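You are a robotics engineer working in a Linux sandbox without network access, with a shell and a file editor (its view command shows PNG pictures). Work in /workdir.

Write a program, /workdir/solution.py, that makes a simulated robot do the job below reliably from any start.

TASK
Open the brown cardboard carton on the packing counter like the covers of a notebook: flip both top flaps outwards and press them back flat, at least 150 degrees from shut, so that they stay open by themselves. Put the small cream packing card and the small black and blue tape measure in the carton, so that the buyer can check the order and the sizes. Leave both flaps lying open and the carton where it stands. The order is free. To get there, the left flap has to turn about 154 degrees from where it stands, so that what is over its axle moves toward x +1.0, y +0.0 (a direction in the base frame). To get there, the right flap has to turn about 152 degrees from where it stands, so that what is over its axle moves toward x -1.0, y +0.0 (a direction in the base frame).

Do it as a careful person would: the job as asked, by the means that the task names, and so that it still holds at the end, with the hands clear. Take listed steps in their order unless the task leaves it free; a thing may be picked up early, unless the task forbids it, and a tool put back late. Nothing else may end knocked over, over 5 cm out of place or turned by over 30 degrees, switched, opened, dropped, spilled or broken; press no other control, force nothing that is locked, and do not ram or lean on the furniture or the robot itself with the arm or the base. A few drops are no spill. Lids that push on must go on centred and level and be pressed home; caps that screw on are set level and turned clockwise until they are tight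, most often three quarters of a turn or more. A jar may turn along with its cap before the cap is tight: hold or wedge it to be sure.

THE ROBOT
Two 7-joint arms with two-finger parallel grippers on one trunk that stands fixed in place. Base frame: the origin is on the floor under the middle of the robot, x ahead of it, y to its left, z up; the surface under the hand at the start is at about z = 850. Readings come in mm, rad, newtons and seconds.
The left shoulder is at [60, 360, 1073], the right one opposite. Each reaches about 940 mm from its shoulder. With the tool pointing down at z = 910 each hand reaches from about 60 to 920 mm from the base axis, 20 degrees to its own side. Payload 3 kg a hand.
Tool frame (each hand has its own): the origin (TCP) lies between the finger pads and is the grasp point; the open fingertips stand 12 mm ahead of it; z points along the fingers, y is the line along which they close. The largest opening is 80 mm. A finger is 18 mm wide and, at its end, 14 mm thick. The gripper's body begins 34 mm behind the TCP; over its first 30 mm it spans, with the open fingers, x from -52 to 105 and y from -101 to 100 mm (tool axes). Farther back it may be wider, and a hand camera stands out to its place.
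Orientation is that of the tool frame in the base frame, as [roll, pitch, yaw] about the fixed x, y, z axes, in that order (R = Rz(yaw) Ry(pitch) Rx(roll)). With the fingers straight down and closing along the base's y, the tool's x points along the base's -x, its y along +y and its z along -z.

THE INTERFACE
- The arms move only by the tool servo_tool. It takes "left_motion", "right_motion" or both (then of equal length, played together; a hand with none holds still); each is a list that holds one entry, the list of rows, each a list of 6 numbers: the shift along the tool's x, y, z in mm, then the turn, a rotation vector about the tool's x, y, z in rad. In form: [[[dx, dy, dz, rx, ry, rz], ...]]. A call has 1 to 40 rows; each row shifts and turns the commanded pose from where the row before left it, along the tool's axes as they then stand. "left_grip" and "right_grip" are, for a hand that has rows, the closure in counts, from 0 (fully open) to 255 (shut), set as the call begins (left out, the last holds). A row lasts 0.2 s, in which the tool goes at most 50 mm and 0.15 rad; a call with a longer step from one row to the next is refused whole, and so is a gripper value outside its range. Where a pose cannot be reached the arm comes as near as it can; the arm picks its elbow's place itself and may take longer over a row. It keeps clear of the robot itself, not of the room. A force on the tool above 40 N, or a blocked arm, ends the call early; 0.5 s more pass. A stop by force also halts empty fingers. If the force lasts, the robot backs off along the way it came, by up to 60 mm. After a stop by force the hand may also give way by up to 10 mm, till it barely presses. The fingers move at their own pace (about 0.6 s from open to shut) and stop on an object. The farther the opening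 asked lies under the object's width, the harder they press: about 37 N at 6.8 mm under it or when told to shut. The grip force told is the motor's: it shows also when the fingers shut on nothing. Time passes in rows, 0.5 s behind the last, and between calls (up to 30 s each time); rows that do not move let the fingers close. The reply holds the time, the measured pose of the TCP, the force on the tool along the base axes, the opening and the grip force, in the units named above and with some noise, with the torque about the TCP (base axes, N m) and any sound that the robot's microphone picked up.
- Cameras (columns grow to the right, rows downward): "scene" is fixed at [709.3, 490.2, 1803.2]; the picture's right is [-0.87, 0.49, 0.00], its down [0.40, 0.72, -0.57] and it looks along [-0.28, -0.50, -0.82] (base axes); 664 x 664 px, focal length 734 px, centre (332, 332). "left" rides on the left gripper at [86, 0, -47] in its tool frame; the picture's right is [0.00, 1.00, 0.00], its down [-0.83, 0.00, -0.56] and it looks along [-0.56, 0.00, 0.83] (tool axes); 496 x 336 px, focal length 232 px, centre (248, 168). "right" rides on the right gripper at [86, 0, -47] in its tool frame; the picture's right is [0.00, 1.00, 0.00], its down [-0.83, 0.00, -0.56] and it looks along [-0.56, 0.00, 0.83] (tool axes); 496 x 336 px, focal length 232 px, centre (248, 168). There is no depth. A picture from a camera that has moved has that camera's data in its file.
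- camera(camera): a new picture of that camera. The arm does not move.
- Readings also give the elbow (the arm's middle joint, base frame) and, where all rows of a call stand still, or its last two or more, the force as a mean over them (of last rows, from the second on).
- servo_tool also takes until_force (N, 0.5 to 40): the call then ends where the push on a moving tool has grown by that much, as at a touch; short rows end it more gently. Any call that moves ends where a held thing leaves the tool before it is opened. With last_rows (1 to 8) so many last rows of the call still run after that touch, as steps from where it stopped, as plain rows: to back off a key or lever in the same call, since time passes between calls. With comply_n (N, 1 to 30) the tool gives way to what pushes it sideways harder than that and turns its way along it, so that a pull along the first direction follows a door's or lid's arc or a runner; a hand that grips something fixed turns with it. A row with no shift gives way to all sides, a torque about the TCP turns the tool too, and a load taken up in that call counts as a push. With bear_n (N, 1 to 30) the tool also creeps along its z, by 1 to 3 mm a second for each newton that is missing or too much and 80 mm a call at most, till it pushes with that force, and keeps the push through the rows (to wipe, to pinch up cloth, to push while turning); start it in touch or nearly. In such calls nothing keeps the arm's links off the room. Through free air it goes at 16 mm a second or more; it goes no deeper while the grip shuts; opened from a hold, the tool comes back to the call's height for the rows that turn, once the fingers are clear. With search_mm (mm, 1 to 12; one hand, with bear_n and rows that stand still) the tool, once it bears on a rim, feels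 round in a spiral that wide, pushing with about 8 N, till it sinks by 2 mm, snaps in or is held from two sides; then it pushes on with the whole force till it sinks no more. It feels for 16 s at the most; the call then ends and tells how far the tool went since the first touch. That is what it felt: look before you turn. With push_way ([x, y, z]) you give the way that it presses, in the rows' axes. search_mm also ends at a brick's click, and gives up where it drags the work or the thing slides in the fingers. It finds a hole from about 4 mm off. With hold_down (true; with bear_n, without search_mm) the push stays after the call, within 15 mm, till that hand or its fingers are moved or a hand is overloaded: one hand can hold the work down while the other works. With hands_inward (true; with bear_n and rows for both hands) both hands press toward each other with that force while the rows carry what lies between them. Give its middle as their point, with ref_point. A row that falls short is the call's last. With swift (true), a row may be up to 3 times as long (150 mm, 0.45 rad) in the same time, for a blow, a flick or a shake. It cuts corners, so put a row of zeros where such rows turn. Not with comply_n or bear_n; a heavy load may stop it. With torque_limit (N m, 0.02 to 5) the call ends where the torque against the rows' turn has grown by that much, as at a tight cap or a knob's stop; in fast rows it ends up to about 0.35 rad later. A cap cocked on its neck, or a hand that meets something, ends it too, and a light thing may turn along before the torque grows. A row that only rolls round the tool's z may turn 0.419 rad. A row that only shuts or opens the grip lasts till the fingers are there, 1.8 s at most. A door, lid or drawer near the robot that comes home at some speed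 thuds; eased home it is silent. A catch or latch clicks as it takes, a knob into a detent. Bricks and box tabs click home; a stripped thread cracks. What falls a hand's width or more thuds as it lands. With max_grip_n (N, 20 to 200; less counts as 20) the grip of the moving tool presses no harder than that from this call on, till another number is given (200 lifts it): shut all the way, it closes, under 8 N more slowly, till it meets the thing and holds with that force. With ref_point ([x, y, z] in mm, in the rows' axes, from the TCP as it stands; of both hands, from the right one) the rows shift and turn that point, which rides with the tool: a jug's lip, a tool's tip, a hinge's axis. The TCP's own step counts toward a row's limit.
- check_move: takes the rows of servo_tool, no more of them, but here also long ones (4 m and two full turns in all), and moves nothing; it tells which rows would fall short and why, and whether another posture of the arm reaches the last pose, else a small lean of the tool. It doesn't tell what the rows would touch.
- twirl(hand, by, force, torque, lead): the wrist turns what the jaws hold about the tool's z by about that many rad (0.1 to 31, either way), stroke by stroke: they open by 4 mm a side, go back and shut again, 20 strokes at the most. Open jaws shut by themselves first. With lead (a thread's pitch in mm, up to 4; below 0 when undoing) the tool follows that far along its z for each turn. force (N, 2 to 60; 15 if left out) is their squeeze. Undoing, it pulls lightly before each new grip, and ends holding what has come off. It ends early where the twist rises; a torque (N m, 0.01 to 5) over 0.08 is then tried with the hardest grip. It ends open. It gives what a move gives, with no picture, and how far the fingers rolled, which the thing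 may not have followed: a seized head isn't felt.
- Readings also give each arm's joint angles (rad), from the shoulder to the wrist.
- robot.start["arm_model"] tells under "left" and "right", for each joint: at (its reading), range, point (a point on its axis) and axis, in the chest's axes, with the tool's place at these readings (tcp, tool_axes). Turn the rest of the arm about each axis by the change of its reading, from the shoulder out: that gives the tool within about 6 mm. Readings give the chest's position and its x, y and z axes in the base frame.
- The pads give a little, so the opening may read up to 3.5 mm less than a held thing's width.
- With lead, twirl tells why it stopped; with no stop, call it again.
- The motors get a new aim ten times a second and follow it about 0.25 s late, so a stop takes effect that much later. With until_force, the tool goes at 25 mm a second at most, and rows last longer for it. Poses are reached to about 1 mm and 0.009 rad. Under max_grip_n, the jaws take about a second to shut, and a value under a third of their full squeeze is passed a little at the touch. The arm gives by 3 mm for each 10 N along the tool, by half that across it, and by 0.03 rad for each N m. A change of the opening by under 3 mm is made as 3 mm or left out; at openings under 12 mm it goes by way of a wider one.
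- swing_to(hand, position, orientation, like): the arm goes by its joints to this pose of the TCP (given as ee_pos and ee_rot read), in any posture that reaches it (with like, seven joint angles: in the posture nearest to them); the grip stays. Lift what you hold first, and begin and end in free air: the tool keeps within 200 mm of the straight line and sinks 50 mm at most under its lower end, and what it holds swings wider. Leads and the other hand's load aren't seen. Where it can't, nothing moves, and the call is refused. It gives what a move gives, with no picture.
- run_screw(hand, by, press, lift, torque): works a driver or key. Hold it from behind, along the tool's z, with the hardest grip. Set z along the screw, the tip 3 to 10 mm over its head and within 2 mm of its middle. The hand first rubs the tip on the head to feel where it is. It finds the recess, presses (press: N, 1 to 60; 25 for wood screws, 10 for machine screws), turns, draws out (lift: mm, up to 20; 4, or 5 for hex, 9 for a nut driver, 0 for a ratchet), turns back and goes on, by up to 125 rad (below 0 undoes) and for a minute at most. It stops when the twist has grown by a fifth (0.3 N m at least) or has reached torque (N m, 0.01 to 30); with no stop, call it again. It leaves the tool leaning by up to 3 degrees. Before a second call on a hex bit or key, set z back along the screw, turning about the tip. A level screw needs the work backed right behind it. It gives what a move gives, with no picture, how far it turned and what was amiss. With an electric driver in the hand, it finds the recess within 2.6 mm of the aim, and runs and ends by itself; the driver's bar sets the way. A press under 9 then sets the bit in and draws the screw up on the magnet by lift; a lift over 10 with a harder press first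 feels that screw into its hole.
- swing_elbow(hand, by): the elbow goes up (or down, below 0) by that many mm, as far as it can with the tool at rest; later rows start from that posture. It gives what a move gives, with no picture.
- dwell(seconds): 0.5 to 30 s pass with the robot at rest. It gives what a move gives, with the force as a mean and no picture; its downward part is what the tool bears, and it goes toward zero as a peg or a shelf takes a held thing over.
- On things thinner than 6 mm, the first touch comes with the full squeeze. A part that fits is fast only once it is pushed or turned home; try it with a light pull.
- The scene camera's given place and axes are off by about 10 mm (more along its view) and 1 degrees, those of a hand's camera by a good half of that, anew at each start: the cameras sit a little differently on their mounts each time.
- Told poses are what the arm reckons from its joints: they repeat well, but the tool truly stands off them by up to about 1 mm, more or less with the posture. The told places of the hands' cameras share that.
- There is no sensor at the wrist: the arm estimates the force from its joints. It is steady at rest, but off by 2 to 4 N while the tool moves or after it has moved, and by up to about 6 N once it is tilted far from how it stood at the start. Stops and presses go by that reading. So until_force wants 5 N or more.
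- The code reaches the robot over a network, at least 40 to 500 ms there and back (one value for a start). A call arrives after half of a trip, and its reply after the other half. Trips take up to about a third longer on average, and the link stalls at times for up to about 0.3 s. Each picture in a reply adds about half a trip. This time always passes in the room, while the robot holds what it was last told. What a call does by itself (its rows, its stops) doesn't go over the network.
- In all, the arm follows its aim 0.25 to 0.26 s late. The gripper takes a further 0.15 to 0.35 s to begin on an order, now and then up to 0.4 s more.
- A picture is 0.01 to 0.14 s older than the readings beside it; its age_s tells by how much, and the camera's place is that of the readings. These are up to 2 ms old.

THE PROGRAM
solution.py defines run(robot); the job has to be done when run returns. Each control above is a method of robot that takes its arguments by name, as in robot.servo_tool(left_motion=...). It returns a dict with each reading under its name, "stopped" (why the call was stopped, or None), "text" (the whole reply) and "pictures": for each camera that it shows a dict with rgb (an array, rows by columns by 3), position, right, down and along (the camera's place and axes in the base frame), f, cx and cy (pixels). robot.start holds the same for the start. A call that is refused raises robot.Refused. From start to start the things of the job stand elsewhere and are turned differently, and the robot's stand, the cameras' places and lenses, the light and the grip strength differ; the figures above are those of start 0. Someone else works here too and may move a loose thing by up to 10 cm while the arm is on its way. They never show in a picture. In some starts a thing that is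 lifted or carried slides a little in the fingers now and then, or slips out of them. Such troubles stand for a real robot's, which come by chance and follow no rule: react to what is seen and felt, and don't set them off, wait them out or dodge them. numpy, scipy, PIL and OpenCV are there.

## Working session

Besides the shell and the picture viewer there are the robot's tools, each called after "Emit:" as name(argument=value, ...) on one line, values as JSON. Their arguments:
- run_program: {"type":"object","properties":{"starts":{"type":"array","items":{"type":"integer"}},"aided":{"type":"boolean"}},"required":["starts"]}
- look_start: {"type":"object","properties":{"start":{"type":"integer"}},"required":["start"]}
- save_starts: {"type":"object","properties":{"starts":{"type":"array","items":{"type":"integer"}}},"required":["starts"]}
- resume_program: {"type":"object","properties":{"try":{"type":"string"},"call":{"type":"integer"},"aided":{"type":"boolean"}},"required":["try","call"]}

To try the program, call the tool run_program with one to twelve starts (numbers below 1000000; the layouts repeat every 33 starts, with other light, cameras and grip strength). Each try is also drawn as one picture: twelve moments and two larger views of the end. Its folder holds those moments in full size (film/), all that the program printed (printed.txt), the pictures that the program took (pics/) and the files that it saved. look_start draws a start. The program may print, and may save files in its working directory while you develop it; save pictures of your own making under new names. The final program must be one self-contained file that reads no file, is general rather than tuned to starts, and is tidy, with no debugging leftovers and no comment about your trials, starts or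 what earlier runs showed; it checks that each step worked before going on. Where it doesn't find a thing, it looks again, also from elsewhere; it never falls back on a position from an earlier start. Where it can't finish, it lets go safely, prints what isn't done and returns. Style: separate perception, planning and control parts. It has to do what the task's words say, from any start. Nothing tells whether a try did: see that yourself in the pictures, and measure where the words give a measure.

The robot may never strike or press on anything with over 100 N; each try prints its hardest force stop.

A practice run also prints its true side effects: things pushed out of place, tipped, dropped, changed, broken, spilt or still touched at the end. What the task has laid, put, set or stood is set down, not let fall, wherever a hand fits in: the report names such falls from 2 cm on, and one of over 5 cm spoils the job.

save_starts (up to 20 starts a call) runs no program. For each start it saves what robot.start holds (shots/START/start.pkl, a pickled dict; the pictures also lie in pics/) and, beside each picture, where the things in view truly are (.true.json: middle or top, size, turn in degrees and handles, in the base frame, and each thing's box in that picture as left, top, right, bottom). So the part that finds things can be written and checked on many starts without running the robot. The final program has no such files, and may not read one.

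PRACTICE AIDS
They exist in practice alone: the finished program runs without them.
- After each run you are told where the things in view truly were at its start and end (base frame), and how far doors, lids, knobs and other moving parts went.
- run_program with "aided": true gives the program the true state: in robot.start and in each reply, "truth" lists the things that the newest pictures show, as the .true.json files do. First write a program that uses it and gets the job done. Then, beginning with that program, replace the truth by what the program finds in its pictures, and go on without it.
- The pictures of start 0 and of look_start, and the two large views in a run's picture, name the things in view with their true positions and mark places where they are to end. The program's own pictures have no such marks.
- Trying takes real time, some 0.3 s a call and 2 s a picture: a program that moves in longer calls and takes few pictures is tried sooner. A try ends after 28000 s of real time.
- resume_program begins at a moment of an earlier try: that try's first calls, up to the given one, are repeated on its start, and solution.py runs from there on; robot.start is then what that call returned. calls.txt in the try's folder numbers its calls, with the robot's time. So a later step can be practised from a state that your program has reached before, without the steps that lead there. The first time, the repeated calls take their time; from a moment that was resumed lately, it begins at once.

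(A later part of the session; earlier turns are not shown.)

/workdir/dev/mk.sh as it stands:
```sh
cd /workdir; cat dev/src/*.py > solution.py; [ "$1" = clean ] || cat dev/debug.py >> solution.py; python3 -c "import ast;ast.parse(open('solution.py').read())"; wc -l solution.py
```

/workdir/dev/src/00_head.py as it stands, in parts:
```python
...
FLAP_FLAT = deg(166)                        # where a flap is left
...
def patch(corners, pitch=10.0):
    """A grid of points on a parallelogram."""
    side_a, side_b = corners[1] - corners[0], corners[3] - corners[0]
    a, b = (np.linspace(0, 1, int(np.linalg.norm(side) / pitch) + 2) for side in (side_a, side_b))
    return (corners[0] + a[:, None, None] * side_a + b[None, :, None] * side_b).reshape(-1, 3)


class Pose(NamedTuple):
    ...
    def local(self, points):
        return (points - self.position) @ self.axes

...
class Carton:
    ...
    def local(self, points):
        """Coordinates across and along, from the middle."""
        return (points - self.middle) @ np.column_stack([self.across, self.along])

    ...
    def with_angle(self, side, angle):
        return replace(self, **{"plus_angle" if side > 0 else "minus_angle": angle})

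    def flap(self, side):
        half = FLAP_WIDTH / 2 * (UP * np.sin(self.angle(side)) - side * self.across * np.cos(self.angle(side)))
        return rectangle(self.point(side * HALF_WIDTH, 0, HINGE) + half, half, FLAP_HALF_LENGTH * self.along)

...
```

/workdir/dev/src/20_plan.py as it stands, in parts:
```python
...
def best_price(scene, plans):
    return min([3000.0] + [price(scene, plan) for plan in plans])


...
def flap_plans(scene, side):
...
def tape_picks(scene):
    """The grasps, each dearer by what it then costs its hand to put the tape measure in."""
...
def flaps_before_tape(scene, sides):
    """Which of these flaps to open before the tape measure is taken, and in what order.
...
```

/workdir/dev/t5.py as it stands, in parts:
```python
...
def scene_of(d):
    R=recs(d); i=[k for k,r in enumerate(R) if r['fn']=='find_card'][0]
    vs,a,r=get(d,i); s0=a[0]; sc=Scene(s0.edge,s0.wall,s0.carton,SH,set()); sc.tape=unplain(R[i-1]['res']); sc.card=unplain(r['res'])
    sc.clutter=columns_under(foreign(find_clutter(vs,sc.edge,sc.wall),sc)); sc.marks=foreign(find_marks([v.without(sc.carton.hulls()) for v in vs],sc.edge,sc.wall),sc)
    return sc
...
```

```bash
cd /workdir/dev/src; cat 30_control.py 40_job.py
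```

```text
# ======================================================================================
# Control
# ======================================================================================

FAST, SLOW, GENTLE = 40.0, 15.0, 5.0    # mm a row
GUARD = 12.0                            # N; a push that ends a move near things


def rows_along(path, step, angle):
    poses = path[:1] + in_steps(path, step, angle)
    return [[float(value) for value in (*a.local(b.position), *a.turn_to(b))] for a, b in zip(poses, poses[1:])]


def grip_counts(opening):
    return int(round(255 * (1 - opening / WIDE)))


class Arms:
    """The two arms and their cameras."""

    def __init__(self, robot):
        self.robot, self.state = robot, robot.start
        self.lenses = {hand: Lens() for hand in HANDS}
        chest = np.array(robot.start["chest position"])
        self.shoulders = {hand: chest + robot.start["arm_model"][hand]["point"][0] for hand in HANDS}

    def pose(self, hand):
        return Pose(np.array(self.state[hand + "_ee_pos"], float),
                    Rotation.from_euler("xyz", self.state[hand + "_ee_rot"]).as_matrix())

    def opening(self, hand):
        return float(self.state[hand + "_gripper_width"])

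    def view(self, hand, reply):
        return View(reply["pictures"][hand], hand, self.opening(hand), self.lenses[hand])

    def look(self, hand):
        return self.view(hand, self.robot.camera(camera=hand))

    def can_follow(self, hand, path):
        rows = rows_along([self.pose(hand)] + path, 1000.0, 2.0)
        try:
            return "would fall short" not in self.robot.check_move(**{hand + "_motion": [rows]})["text"]
        except self.robot.Refused:
            return False

    def servo(self, **arguments):
        """One call of the servo; gives why it was stopped, or None."""
        try:
            self.state = self.robot.servo_tool(**arguments)
        except self.robot.Refused as refusal:
            raise Setback(f"a move was refused: {refusal}") from refusal
        if "left the tool" in (self.state["stopped"] or ""):
            raise Lost("it has slipped out of the fingers")
        return self.state["stopped"]

    def feel(self, hand, path, step, opening=None, **options):
        """Follow a path as far as the tool gets; gives why it was stopped, or None."""
        rows = rows_along([self.pose(hand)] + path, step, 0.13)
        if opening is not None:
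            options[hand + "_grip"] = grip_counts(opening)
        for first in range(0, len(rows), 40):
            stopped = self.servo(**{hand + "_motion": [rows[first:first + 40]]}, **options)
            if stopped:
                return stopped
        return None

    def move(self, hand, path, step=FAST, opening=None, **options):
        stopped = self.feel(hand, path, step, opening, **options)
        if stopped or self.pose(hand).distance(path[-1]) > 15:
            raise Setback(stopped or f"the {hand} hand fell short")

    def move_both(self, goals):
        """Take both hands, with shut fingers, straight to poses in free air, as near as they get."""
        rows = {hand: rows_along([self.pose(hand), goal], FAST, 0.13)[:40] for hand, goal in goals.items()}
        count = max(len(part) for part in rows.values())
        self.servo(**{hand + "_motion": [part + [[0.0] * 6] * (count - len(part))] for hand, part in rows.items()},
                   **{hand + "_grip": grip_counts(SHUT) for hand in goals})

    def swing(self, hand, goal):
        try:
            self.state = self.robot.swing_to(hand=hand, position=goal.position.tolist(),
                                             orientation=Rotation.from_matrix(goal.axes).as_euler("xyz").tolist())
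        except self.robot.Refused as refusal:
            raise Setback(f"a swing was refused: {refusal}") from refusal

    def grip(self, hand, opening):
        self.servo(**{hand + "_motion": [[[0.0] * 6] * 3], hand + "_grip": grip_counts(opening)})

    def drag(self, hand, start, path, force):
        """From `start`, just above a surface: press down on it, and keep pressing along a path."""
        push = {"bear_n": force, "push_way": (-UP @ start.axes).tolist()}
        stopped = self.servo(**{hand + "_motion": [[[0.0] * 6] * 6]}, **push)
        sunk = (self.pose(hand).position - start.position) * UP
        if stopped or abs(sunk[2]) > 12:
            raise Setback(stopped or "the fingers did not bear on the card")
        self.move(hand, [pose.shifted(sunk) for pose in path], 8.0, **push)

    def set_down(self, hand, goal):
        """Lower what the hand holds till it touches, which is expected at `goal`."""
        self.move(hand, [goal.shifted(18 * UP)], SLOW)
        for _ in range(4):
            before = self.pose(hand).position[2]
            self.feel(hand, [goal.shifted(-6 * UP)], 2.0, until_force=6)
            height = self.pose(hand).position[2]
            if height < goal.position[2] + 2 or height > before - 1.5:
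                return


# ======================================================================================
# The job
# ======================================================================================

TRIES = 4           # of a step, before the other steps get their turn; it gets as many again after them
SEARCHES = 12       # rounds of pictures, in all, for things that have got out of sight
SAME_PLACE = 9.0    # mm


class Job:
    def __init__(self, robot):
        self.arms, self.scene, self.tries = Arms(robot), None, Counter()
        self.doubted = []           # places where a look from close by has missed a thing
        self.tape_set_down = False

    def do(self):
        self.survey()
        while steps := [step for step in self.steps_left() if self.tries[step[0]] < 2 * TRIES]:
            name, action = min(steps, key=lambda step: self.tries[step[0]] // TRIES)
            self.tries[name] += 1
            try:
                action()
            except Setback as setback:
                print(f"{name}: {setback}")
            self.stand_back()
            self.take_stock()
            if "carton" in self.scene.unseen:
                raise Setback("the carton is not in sight")

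    def steps_left(self):
        """What is still to do, in the order to do it: names and actions."""
        scene, carton = self.scene, self.scene.carton
        tape_out = not (scene.packed("tape") and self.tape_set_down)
        sides = [side for side in (1, -1) if carton.angle(side) < FLAP_OPEN]
        first = [side for side in sides if carton.angle(side) > deg(30)]
        if sides and not first:
            first = list(flaps_before_tape(scene, sides)) if tape_out and scene.known("tape") else sides[:1]
        steps = [(f"open the {'far' if side > 0 else 'near'} flap", partial(self.open_flap, side))
                 for side in first + [side for side in sides if side not in first]]
        if tape_out:
            steps.insert(len(first), ("put the tape measure in", self.put_tape))
        if not scene.packed("card"):
            steps.append(("put the card in", self.put_card))
        return steps

    # ---- Looking

    def views_from(self, stations):
        views = []
        for goals in stations:
            self.arms.move_both(goals)
            views += [self.arms.look(hand) for hand in goals]
        return views

    def survey(self):
        views = [self.arms.view(hand, self.arms.state) for hand in HANDS] + self.views_from([first_poses()])
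        for number in range(3):
            patches = brown_patches(views)
            middle = np.mean([self.arms.pose(hand).position for hand in HANDS], axis=0) + 150 * AHEAD
            views = views[:4] + self.views_from(survey_poses(*(patches[0] if patches else middle)[:2], number))
            self.arms.lenses = calibrate(views)
            counter, carton = find_counter(views), find_carton(views)
            if counter and carton:
                scene = self.scene = Scene(*counter, carton, self.arms.shoulders, {"tape", "card"})
                self.recognise(views, ("tape", "card"))
                self.search()
                scene.clutter = columns_under(foreign(find_clutter(views, *counter), scene))
                scene.marks = foreign(find_marks([view.without(carton.hulls()) for view in views], *counter), scene)
                return
        raise Setback("the carton and the counter were not found")

    def recognise(self, views, names):
        for name in names:
            if thing := FINDERS[name](views, self.scene, getattr(self.scene, name)):
                setattr(self.scene, name, thing)
                self.scene.unseen.discard(name)

    def search(self):
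        """Look from other places, as long as a thing is unseen."""
        scene = self.scene
        for _ in range(3):
            if scene.unseen and self.tries["search"] < SEARCHES:
                self.tries["search"] += 1
                names, number = [name for name in FINDERS if name in scene.unseen], self.tries["search"] % 3
                guesses = [thing.middle for name in names if (thing := getattr(scene, name))]
                stations = [spot_pose(guess, scene.carton.y, number) for guess in guesses]
                self.recognise(self.views_from(stations + survey_poses(scene.carton.x, scene.carton.y, number)), names)

    def take_stock(self):
        self.scene.unseen.add("carton")
        self.recognise([self.arms.look(hand) for hand in HANDS], FINDERS)
        self.search()

    def see(self, hand, name, tolerance=np.inf):
        """What this hand's camera shows of a thing, which has to be within a tolerance of its known place.

        From close by it may be hidden. So where it is missed, but then seen again from afar, that holds.
        """
        known = getattr(self.scene, name)
        seen = FINDERS[name]([self.arms.look(hand)], self.scene, known)
        if seen and np.linalg.norm(seen.middle - known.middle) < tolerance:
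            return seen
        if any(np.linalg.norm(place - known.middle) < SAME_PLACE for place in self.doubted):
            return known
        self.doubted.append(known.middle)
        self.scene.unseen.add(name)
        raise Setback(f"the {name} is not where it was")

    # ---- Getting about

    def choose(self, plans, load=None):
        """The best of these plans that the arm can follow, and the way to its start."""
        arms = self.arms
        for plan in ranked(self.scene, plans, {hand: arms.pose(hand) for hand in HANDS})[:30]:
            opening = plan.opening if load is None else arms.opening(plan.hand)
            for route in routes(self.scene, arms.pose(plan.hand), plan.start, opening, load):
                if arms.can_follow(plan.hand, route + plan.path[1:]):
                    return plan, route
        raise Setback("there is no room for the hand, or no arm reaches")

    def approach(self, name, plans):
        """Go to the start of the best plan and look from there, till what is seen leaves the plan as it is."""
        if name in self.scene.unseen:
            raise Setback(f"the {name} is not in sight")
        plan, route = self.choose(plans())
        for _ in range(4):
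            hand = plan.hand
            self.arms.move(hand, route, opening=plan.opening)
            setattr(self.scene, name, self.see(hand, name))
            plan, route = self.choose(plan for plan in plans() if plan.hand == hand)
            if self.arms.pose(hand).distance(plan.start) < 25:
                break
        self.arms.move(hand, route, SLOW, plan.opening)
        return plan

    def stand_back(self):
        """Take both hands up and aside, to where they watch the carton."""
        arms = self.arms
        for hand, goal in watch_poses(self.scene.carton.x, self.scene.carton.y).items():
            for _ in range(3):
                if arms.pose(hand).distance(goal) < 40:
                    break
                try:
                    if arms.pose(hand).position[2] < 1000:
                        self.back_out(hand)
                    ways = routes(self.scene, arms.pose(hand), goal, arms.opening(hand))
                    route = next((way for way in ways if arms.can_follow(hand, way)), None)
                    if route:
                        arms.move(hand, route)
                    else:
                        arms.move(hand, [arms.pose(hand).shifted(max(0, 1200 - arms.pose(hand).position[2]) * UP)])
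                        arms.swing(hand, goal)
                except Setback as setback:
                    print(f"stand back: {setback}")
            if arms.opening(hand) > 5:
                arms.grip(hand, SHUT)

    def back_out(self, hand):
        pose = self.arms.pose(hand)
        clear = pose.shifted(-20 * pose.axes[:, 2])
        self.arms.move(hand, [clear, clear.shifted(60 * UP)], SLOW)

    @contextmanager
    def gripping(self, pick):
        """Shut the fingers; if what follows goes wrong, set their load down where it was taken from."""
        arms, hand, origin = self.arms, pick.hand, self.arms.pose(pick.hand)
        try:
            arms.grip(hand, SHUT)
            yield
        except Lost:
            raise
        except Setback:
            if arms.pose(hand).distance(origin) > 6:
                above = origin.shifted(60 * UP)
                arms.move(hand, next(routes(self.scene, arms.pose(hand), above, WIDE), [above]))
                arms.set_down(hand, origin)
            arms.grip(hand, pick.opening)
            raise

    # ---- The steps

    def open_flap(self, side):
        plan = self.approach("carton", partial(flap_plans, self.scene, side))
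        _, near, dip, hook, swing, flat, away = plan.legs
        arms, hand = self.arms, plan.hand
        arms.move(hand, near)
        arms.move(hand, dip, GENTLE, until_force=GUARD)
        arms.move(hand, hook, GENTLE)
        arms.move(hand, swing, 18.0)
        arms.move(hand, flat, GENTLE)
        self.scene.guess("carton", self.scene.carton.with_angle(side, FLAP_FLAT))
        arms.move(hand, away)

    def put_tape(self):
        scene, arms = self.scene, self.arms
        if max(scene.carton.angle(-1), scene.carton.angle(1)) < deg(120):
            raise Setback("the carton is shut")
        pick = self.approach("tape", partial(tape_picks, scene))
        hand, tape, grasp = pick.hand, scene.tape, pick.legs[1][0]
        arms.move(hand, [grasp], SLOW, until_force=GUARD)
        self.see(hand, "tape", SAME_PLACE)
        scene.guess("tape", tape)
        with self.gripping(pick):
            self.check_tape(hand)
            arms.move(hand, [grasp.shifted(12 * UP), pick.start], SLOW)
            place, route = self.choose(tape_places(scene, pick, tape), grasp.local(tape.hull()))
            arms.move(hand, route, 30.0)
            self.check_tape(hand)
            scene.guess("tape", place.goal)
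            arms.set_down(hand, place.legs[1][0])
            self.check_tape(hand)
        arms.grip(hand, pick.opening)
        self.tape_set_down = True
        arms.move(hand, place.legs[2], SLOW)

    def check_tape(self, hand):
        if self.arms.opening(hand) < TAPE_THICKNESS - 10:
            raise Lost("the tape measure is not in the fingers")

    def put_card(self):
        scene, arms = self.scene, self.arms
        if min(scene.carton.angle(-1), scene.carton.angle(1)) < deg(120):
            raise Setback("the carton is not open")
        pick = self.slide_card()
        hand, (card, skew) = pick.hand, pick.goal
        _, under, lift, away = pick.legs
        scene.guess("card", card)
        arms.move(hand, under, 8.0, until_force=GUARD)
        arms.move(hand, lift, GENTLE)
        with self.gripping(pick):
            arms.move(hand, away[:1], SLOW)
            if find_card([arms.look(hand)], scene, card):
                raise Lost("the card still lies on the counter")
            arms.move(hand, away[1:], 25.0)
            place, route = self.choose(card_places(scene, hand, skew), held_card(skew))
            arms.move(hand, route, 30.0)
        scene.guess("card", place.goal)
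        _, down, out, leave = place.legs
        arms.move(hand, [down[0].shifted(10 * UP)], SLOW)
        arms.feel(hand, [down[0].shifted(-5 * UP)], 1.0, until_force=5)
        arms.move(hand, [arms.pose(hand).shifted(2 * UP)], 1.0)
        arms.grip(hand, WIDE)
        arms.move(hand, out, GENTLE)
        arms.move(hand, leave)

    def slide_card(self):
        """Slide the card till it overhangs the counter's edge; gives the plan to scoop it up, begun."""
        scene, arms = self.scene, self.arms
        if not scene.known("card"):
            raise Setback("the card is not in sight")
        station, _ = self.choose(card_stations(scene))
        hand, goal = station.hand, station.goal[0]
        for _ in range(8):
            card = scene.card
            if -3 < card.x - goal.x < 4 and abs(card.y - goal.y) < 10 and abs(card.yaw) < deg(5):
                pick, route = self.choose(card_scoops(scene, card, [hand]))
                arms.move(hand, route, opening=WIDE)
                self.see(hand, "card", SAME_PLACE)
                return pick
            stroke = self.approach("card", partial(card_strokes, scene, goal, hand))
            _, (touch,), slide, away = stroke.legs
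            arms.move(hand, [touch.shifted(15 * UP)], 25.0)
            arms.move(hand, [touch], GENTLE)
            self.see(hand, "card", SAME_PLACE)
            scene.guess("card", stroke.goal)
            arms.drag(hand, touch, slide, 7.0)
            arms.move(hand, [slide[-1].shifted(6 * UP)] + away, 25.0)
            self.recognise([arms.look(hand)], ["card"])
            if not scene.known("card"):
                break
        raise Setback("the card did not come to the edge")


def run(robot):
    job = Job(robot)
    try:
        job.do()
    except Setback as setback:
        print(f"Stopped: {setback}")
    left = [name for name, _ in job.steps_left()] if job.scene else ["all of the job"]
    print("Not done: " + ", ".join(left) if left else "Done.")
```

```bash
cd /workdir/dev; cat t8.py; sed -n 1,60p t5.py; cat debug.py; cat ls.py; cat rp.py; ls ../runs | tail -30
```

```text
__name__='x'; exec(open('/workdir/dev/t5.py').read())
sc=scene_of(sys.argv[1]); c=sc.carton
def show(sc,side,tag):
    print(tag,[(p.hand[0],round(c.local(p.start.position)[1]),round(price(sc,p)),round(p.room),round(max(wrist_distance(q,SH[p.hand]) for q in p.path))) for p in sorted(flap_plans(sc,side),key=lambda p:price(sc,p))[:5] if p.room>0])
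for first in (1,-1):
    show(sc,first,'first %d'%first)
    s2=replace(sc,carton=c.with_angle(first,FLAP_FLAT).with_angle(-first,0.0)); show(s2,-first,'  second')
    pick=ranked(s2,tape_grasps(s2),{h:Pose(SH[h],np.eye(3)) for h in HANDS})[0]
    for p in sorted(tape_places(s2,pick,s2.tape),key=lambda p:price(s2,p))[::2]:
        show(replace(s2,tape=p.goal),-first,'   tape %s %d price %.0f'%(c.local(p.goal.middle),np.degrees(p.goal.yaw-c.yaw),price(s2,p)))
# offline planning on recorded surveys
exec(open('/workdir/dev/rp.py').read())
SH={'left':np.array([60,360,1073.]),'right':np.array([60,-360,1073.])}
def scene_of(d):
    R=recs(d); i=[k for k,r in enumerate(R) if r['fn']=='find_card'][0]
    vs,a,r=get(d,i); s0=a[0]; sc=Scene(s0.edge,s0.wall,s0.carton,SH,set()); sc.tape=unplain(R[i-1]['res']); sc.card=unplain(r['res'])
    sc.clutter=columns_under(foreign(find_clutter(vs,sc.edge,sc.wall),sc)); sc.marks=foreign(find_marks([v.without(sc.carton.hulls()) for v in vs],sc.edge,sc.wall),sc)
    return sc
if __name__=='__main__':
  for d in sys.argv[1:]:
    sc=scene_of(d)
    t=time.time(); print(d,'hinders',[round(hinders_tape(sc,s)) for s in (1,-1)],'flaps',[round(best_price(sc,flap_plans(sc,s))) for s in (1,-1)],'%.1f'%(time.time()-t))
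    sc.carton=sc.carton.with_angle(1,FLAP_FLAT).with_angle(-1,FLAP_FLAT); t=time.time()
    ps=sorted((p for p in card_stations(sc) if p.room>0),key=lambda p:price(sc,p))
    for p in ps[:1]: print('   ',p.hand,'shift %.0f skew %.0f price %.0f room %.0f track %d %.0f reach %.0f'%(p.goal[0].y-sc.card.y,np.degrees(p.goal[1]),price(sc,p),p.room,len(card_track(sc,p.goal[0])[0]),card_track(sc,p.goal[0])[1],min(wrist_distance(q,SH[p.hand]) for q in p.path)),'%.1fs'%(time.time()-t))


# ---- dev only
import time as _time, os as _os
np.set_printoptions(precision=1, suppress=True, linewidth=200)
_LOG=open('log.txt','w'); _TR={}; _N=Counter()
def _log(*a): print(*a,file=_LOG,flush=True)
class _Robot:
    def __init__(s,r): s.r=r; s.start=r.start; s.Refused=r.Refused; s.note(r.start); s.t=0
    def note(s,rep):
        t=rep.get('truth')
        if t:
            for x in (t.get('things',t) if isinstance(t,dict) else t): _TR[x['name']]=x
    def __getattr__(s,name):
        def call(**k):
            _N['all']+=1; rep=getattr(s.r,name)(**k); s.note(rep); _N[name]+=1
            if name=='check_move':
                if 'fall short' in rep['text']: _log('      check',rep['text'].split('(',1)[-1][:90].replace('\n',' '))
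            elif name!='camera':
                hs=[h for h in HANDS if h+'_motion' in k or k.get('hand')==h]
                if len(hs)==1:
                    h=hs[0]; _log('      #%d %5.1f %s'%(_N['all'],rep['time'],h[0]),len(k.get(h+'_motion',[[]])[0]),np.array(rep[h+'_ee_pos']),'F',rep[h+'_ft_force'],'w',rep[h+'_gripper_width'],'q',np.array(rep[h+'_joint angles']),'ez',rep[h+'_elbow'][2],(rep['stopped'] or '')[:110],*[x for x in rep if 'sound' in x and rep[x]])
            return rep
        return call
def _T(k):
    r=[t for n,t in _TR.items() if k in n]; return r[0] if r else None
import pickle as _pk, dataclasses as _dc
_REC=[]
_view=Arms.view
def _v(self,hand,reply):
    v=_view(self,hand,reply); v.tag=(_N['camera'],hand,self.opening(hand)); v.arms=self; return v
Arms.view=_v
def _plain(x):
    if _dc.is_dataclass(x): return (type(x).__name__,{f.name:_plain(getattr(x,f.name)) for f in _dc.fields(x)})
    return x
def _rec(name,views,a,r):
    _REC.append(dict(fn=name,views=[v.tag+tuple(v.arms.lenses[v.hand]) for v in views],args=[_plain(x) for x in a],res=_plain(r),truth=copy.deepcopy(_TR)))
def _wrap(name):
    f=globals()[name]
    def g(views,*a):
        t0=_time.time(); r=f(views,*a); s=''; _rec(name,views,a,r)
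        if r and name=='find_carton':
            s=np.array([r.x,r.y,*np.degrees([r.yaw,r.plus_angle,r.minus_angle])]); t=_T('carton')
            if t: s=f"{s} err {np.array([r.x-t['centre'][0],r.y-t['centre'][1],np.degrees(folded(r.yaw-deg(t['yaw'])))])} true {_T('left flap')['now']} {_T('right flap')['now']}"
        elif r:
            t=_T('packing card' if name=='find_card' else 'tape measure'); s=f"{r.middle} {np.degrees(r.yaw):.0f} {getattr(r,'upright','')}"
            if t: s+=f" err {np.array([*(r.middle-t['centre']),np.degrees(folded(r.yaw-deg(t['yaw']+90*(name=='find_card'))))])}"
        _log('   ','[%d]'%(len(_REC)-1),name,len(views),s or None,'%.1fs'%(_time.time()-t0)); return r
    globals()[name]=g
for _n in ('find_carton','find_card','find_tape'): _wrap(_n)
FINDERS.update(tape=find_tape,card=find_card)
_choose=Job.choose
def _c(self,plans,load=None):
    t0=_time.time(); p,r=_choose(self,plans,load); _log('    plan',p.hand,p.start.position,'z',np.round(p.start.axes[:,2],2).tolist(),'cost %.0f room %.0f open %.0f'%(p.cost,p.room,p.opening),'%.1fs'%(_time.time()-t0)); return p,r
Job.choose=_c
for _n in ('open_flap','put_tape','put_card','take_stock'):
    def _mk(n,f):
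        def g(self,*a):
            _log(n,*a)
            try: return f(self,*a)
            except Setback as e: _log('  SETBACK',e); raise
        return g
    setattr(Job,_n,_mk(_n,getattr(Job,_n)))
_grip=Arms.grip
def _g(self,hand,opening):
    def show(tag):
        rep=self.robot.r.camera(camera='scene'); self.robot.note(rep); _N['camera']+=1; k=_T('packing card'); _log('    card',tag,k['centre'],k['tilt'],k['foot_top_z'])
    card=opening==WIDE and _TR and self.opening(hand)<5
    if card: show('before')
    _grip(self,hand,opening)
    if card: show('after')
Arms.grip=_g
_run=run
def run(robot):
    t0=_time.time()
    try: _run(_Robot(robot))
    finally: _pk.dump(_REC,open('rec.pkl','wb'))
    _log('END',dict(_N),'%.0fs'%(_time.time()-t0))
import sys,glob,re
for n in sys.argv[1:]:
  for d in sorted(glob.glob('/workdir/runs/'+n+'*')):
    print('==',d.split('/')[-1]); chk=0
    for l in open(d+'/log.txt'):
        l=l.rstrip()
        if l.startswith('      check'): chk+=1; continue
        if l.startswith('      #'): continue
        m=re.search(r'(find_\w+) .*err \[(.*?)\]',l)
        if m:
            e=[abs(float(x)) for x in m[2].split()]
            bad=max(e[:2])>(3.5 if 'tape' not in l else 5) or e[-1]>(8 if 'tape' in l else 3)
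            t=re.search(r'\[([^\[]*)\] err .* true (\S+) (\S+)',l)
            if t:
                a=sorted(map(float,t[1].split()[-2:])); b=sorted(map(float,t.groups()[1:])); bad|=max(abs(a[0]-b[0]),abs(a[1]-b[1]))>4
            if not bad: continue
        if l.startswith('take_stock'): continue
        if l.startswith('    plan'):
            c=float(re.search(r'cost (\S+)',l)[1]); r=float(re.search(r'room (\S+)',l)[1])
            if not chk and r>=10 and c<150: continue
        print(re.sub(r' +',' ',l)[:150],f'<{chk} checks failed>' if chk else ''); chk=0
import glob,time,sys,pickle,os
os.chdir('/workdir/dev')
exec(''.join(open(f).read() for f in sorted(glob.glob('src/[012]*.py'))))
import vis
np.set_printoptions(precision=1,suppress=True,linewidth=200)
def T(tr,k):
    r=[t for n,t in tr.items() if k in n]; return r[0] if r else None
def unplain(x):
    if isinstance(x,tuple) and len(x)==2 and x[0]=='Scene': x[1].setdefault('shoulders',None); x[1].setdefault('unseen',set())
    if isinstance(x,tuple) and len(x)==2 and isinstance(x[1],dict): return globals()[x[0]](**{k:unplain(v) for k,v in x[1].items()})
    return x
def rundir(n): return n if os.path.isdir(n) else '../runs/'+n
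def recs(d): return pickle.load(open(rundir(d)+'/rec.pkl','rb'))
def picfile(d,n,h):
    fs=sorted(glob.glob(rundir(d)+'/pics/*.png')); return f'{rundir(d)}/pics/000_{h}.png' if n==0 else [f for f in fs if '/000_' not in f][n-1]
def getviews(d,r): return [View(vis.load(picfile(d,f,h)),h,o,Lens(m,t)) for f,h,o,m,t in r['views']]
def get(d,i):
    r=recs(d)[i]; return getviews(d,r),[unplain(a) for a in r['args']],r
def draw(v,hulls,col=(0,255,0),im=None,s=2):
    if im is None: im=cv2.resize(np.clip(v.rgb,0,255).astype(np.uint8),None,fx=s,fy=s)
    for h in hulls:
        p=((v.project(h)+.5)*s-.5); cv2.polylines(im,[cv2.convexHull(np.clip(p,-1e4,1e4).astype(np.int32))],True,col,1)
    return im
017_start23
017_start29
017_start8
018_start0
018_start19
018_start2
018_start23
018_start29
018_start8
019_start2
020_start1
020_start15
020_start19
020_start2
020_start23
020_start25
020_start29
020_start4
020_start6
021_start1
021_start15
021_start19
021_start2
021_start23
021_start25
021_start29
021_start4
021_start6
022_start4
023_start4
```

```bash
cd /workdir/dev; cat > t9.py <<'E'
__name__='x'; exec(open('/workdir/dev/t5.py').read())
for d in sys.argv[1:]:
    sc=scene_of(d); t=time.time(); o=flaps_before_tape(sc,[1,-1]); t=time.time()-t
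    print(d,'tape',sc.carton.local(sc.tape.middle),'order',o,'%.1fs'%t)
    def total(order):
        state, cost = sc, []
        for side in order:
            cost.append(best_price(state, flap_plans(state, side)))
            state = replace(state, carton=state.carton.with_angle(side, FLAP_FLAT))
            cost.append(max(0, 180 - np.linalg.norm((patch(state.carton.flap(side)) - sc.tape.middle)[:, :2], axis=1).min()))
        return np.round(cost + [best_price(state, tape_picks(state))])
    for o in ((1,),(-1,),(1,-1),(-1,1)):
        c=total(o); print('    ',o,c,c.sum())
E
python3 t9.py 021_start25 021_start23 021_start1 021_start4 021_start2 021_start6 021_start15 021_start19 021_start29
```

```text
021_start25 tape [374.9  -1.8] order (-1, 1) 1.2s
     (1,) [  92.   34. 1142.] 1268.0
     (-1,) [ 42.   0. 485.] 527.0
     (1, -1) [ 92.  34.  42.   0. 108.] 276.0
     (-1, 1) [ 42.   0.  87.  34. 108.] 271.0
021_start23 tape [-182.   218.2] order (1,) 1.2s
     (1,) [ 39.   0. 908.] 947.0
     (-1,) [  83.  145. 1415.] 1643.0
     (1, -1) [  39.    0.   83.  145. 1374.] 1641.0
     (-1, 1) [  83.  145.   32.    0. 1374.] 1634.0
021_start1 tape [-194.8  167.1] order (1,) 0.9s
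     (1,) [ 49.   0. 253.] 302.0
     (-1,) [   7.  175. 3000.] 3182.0
     (1, -1) [  49.    0.    7.  175. 3000.] 3231.0
     (-1, 1) [   7.  175.   49.    0. 3000.] 3231.0
021_start4 tape [-197.   142.3] order (1,) 0.7s
     (1,) [ 47.   0. 108.] 155.0
     (-1,) [   9.  175. 3000.] 3184.0
     (1, -1) [  47.    0.    9.  175. 3000.] 3231.0
     (-1, 1) [   9.  175.   47.    0. 3000.] 3231.0
021_start2 tape [-50.5 223.7] order (1,) 0.7s
     (1,) [ 48.   6. 261.] 315.0
     (-1,) [  6. 101. 271.] 378.0
     (1, -1) [ 48.   6.   6. 101. 198.] 359.0
     (-1, 1) [  6. 101.  48.   6. 198.] 359.0
021_start6 tape [285.2  68.8] order (-1,) 0.8s
     (1,) [ 64. 124. 170.] 358.0
     (-1,) [ 29.   0. 181.] 210.0
     (1, -1) [ 64. 124.  29.   0. 120.] 337.0
     (-1, 1) [ 29.   0.  64. 124. 120.] 337.0
021_start15 tape [-68.4 244.6] order (1,) 0.8s
     (1,) [ 51.   0. 163.] 214.0
     (-1,) [  1. 101. 205.] 307.0
     (1, -1) [ 51.   0.   1. 101. 118.] 271.0
     (-1, 1) [  1. 101.  51.   0. 118.] 271.0
021_start19 tape [-96.9 364.1] order (1, -1) 0.8s
     (1,) [ 89.   0. 289.] 378.0
     (-1,) [ 81.   0. 211.] 292.0
     (1, -1) [89.  0. 70.  0. 87.] 246.0
     (-1, 1) [81.  0. 89.  0. 87.] 257.0
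021_start29 tape [170.7 276.9] order (-1,) 0.8s
     (1,) [ 43.  86. 214.] 343.0
     (-1,) [  6.   0. 187.] 193.0
     (1, -1) [ 43.  86.   6.   0. 190.] 325.0
     (-1, 1) [  6.   0.  43.  86. 190.] 325.0
```

```bash
cd /workdir; sh dev/mk.sh
```

```text
1601 solution.py
```

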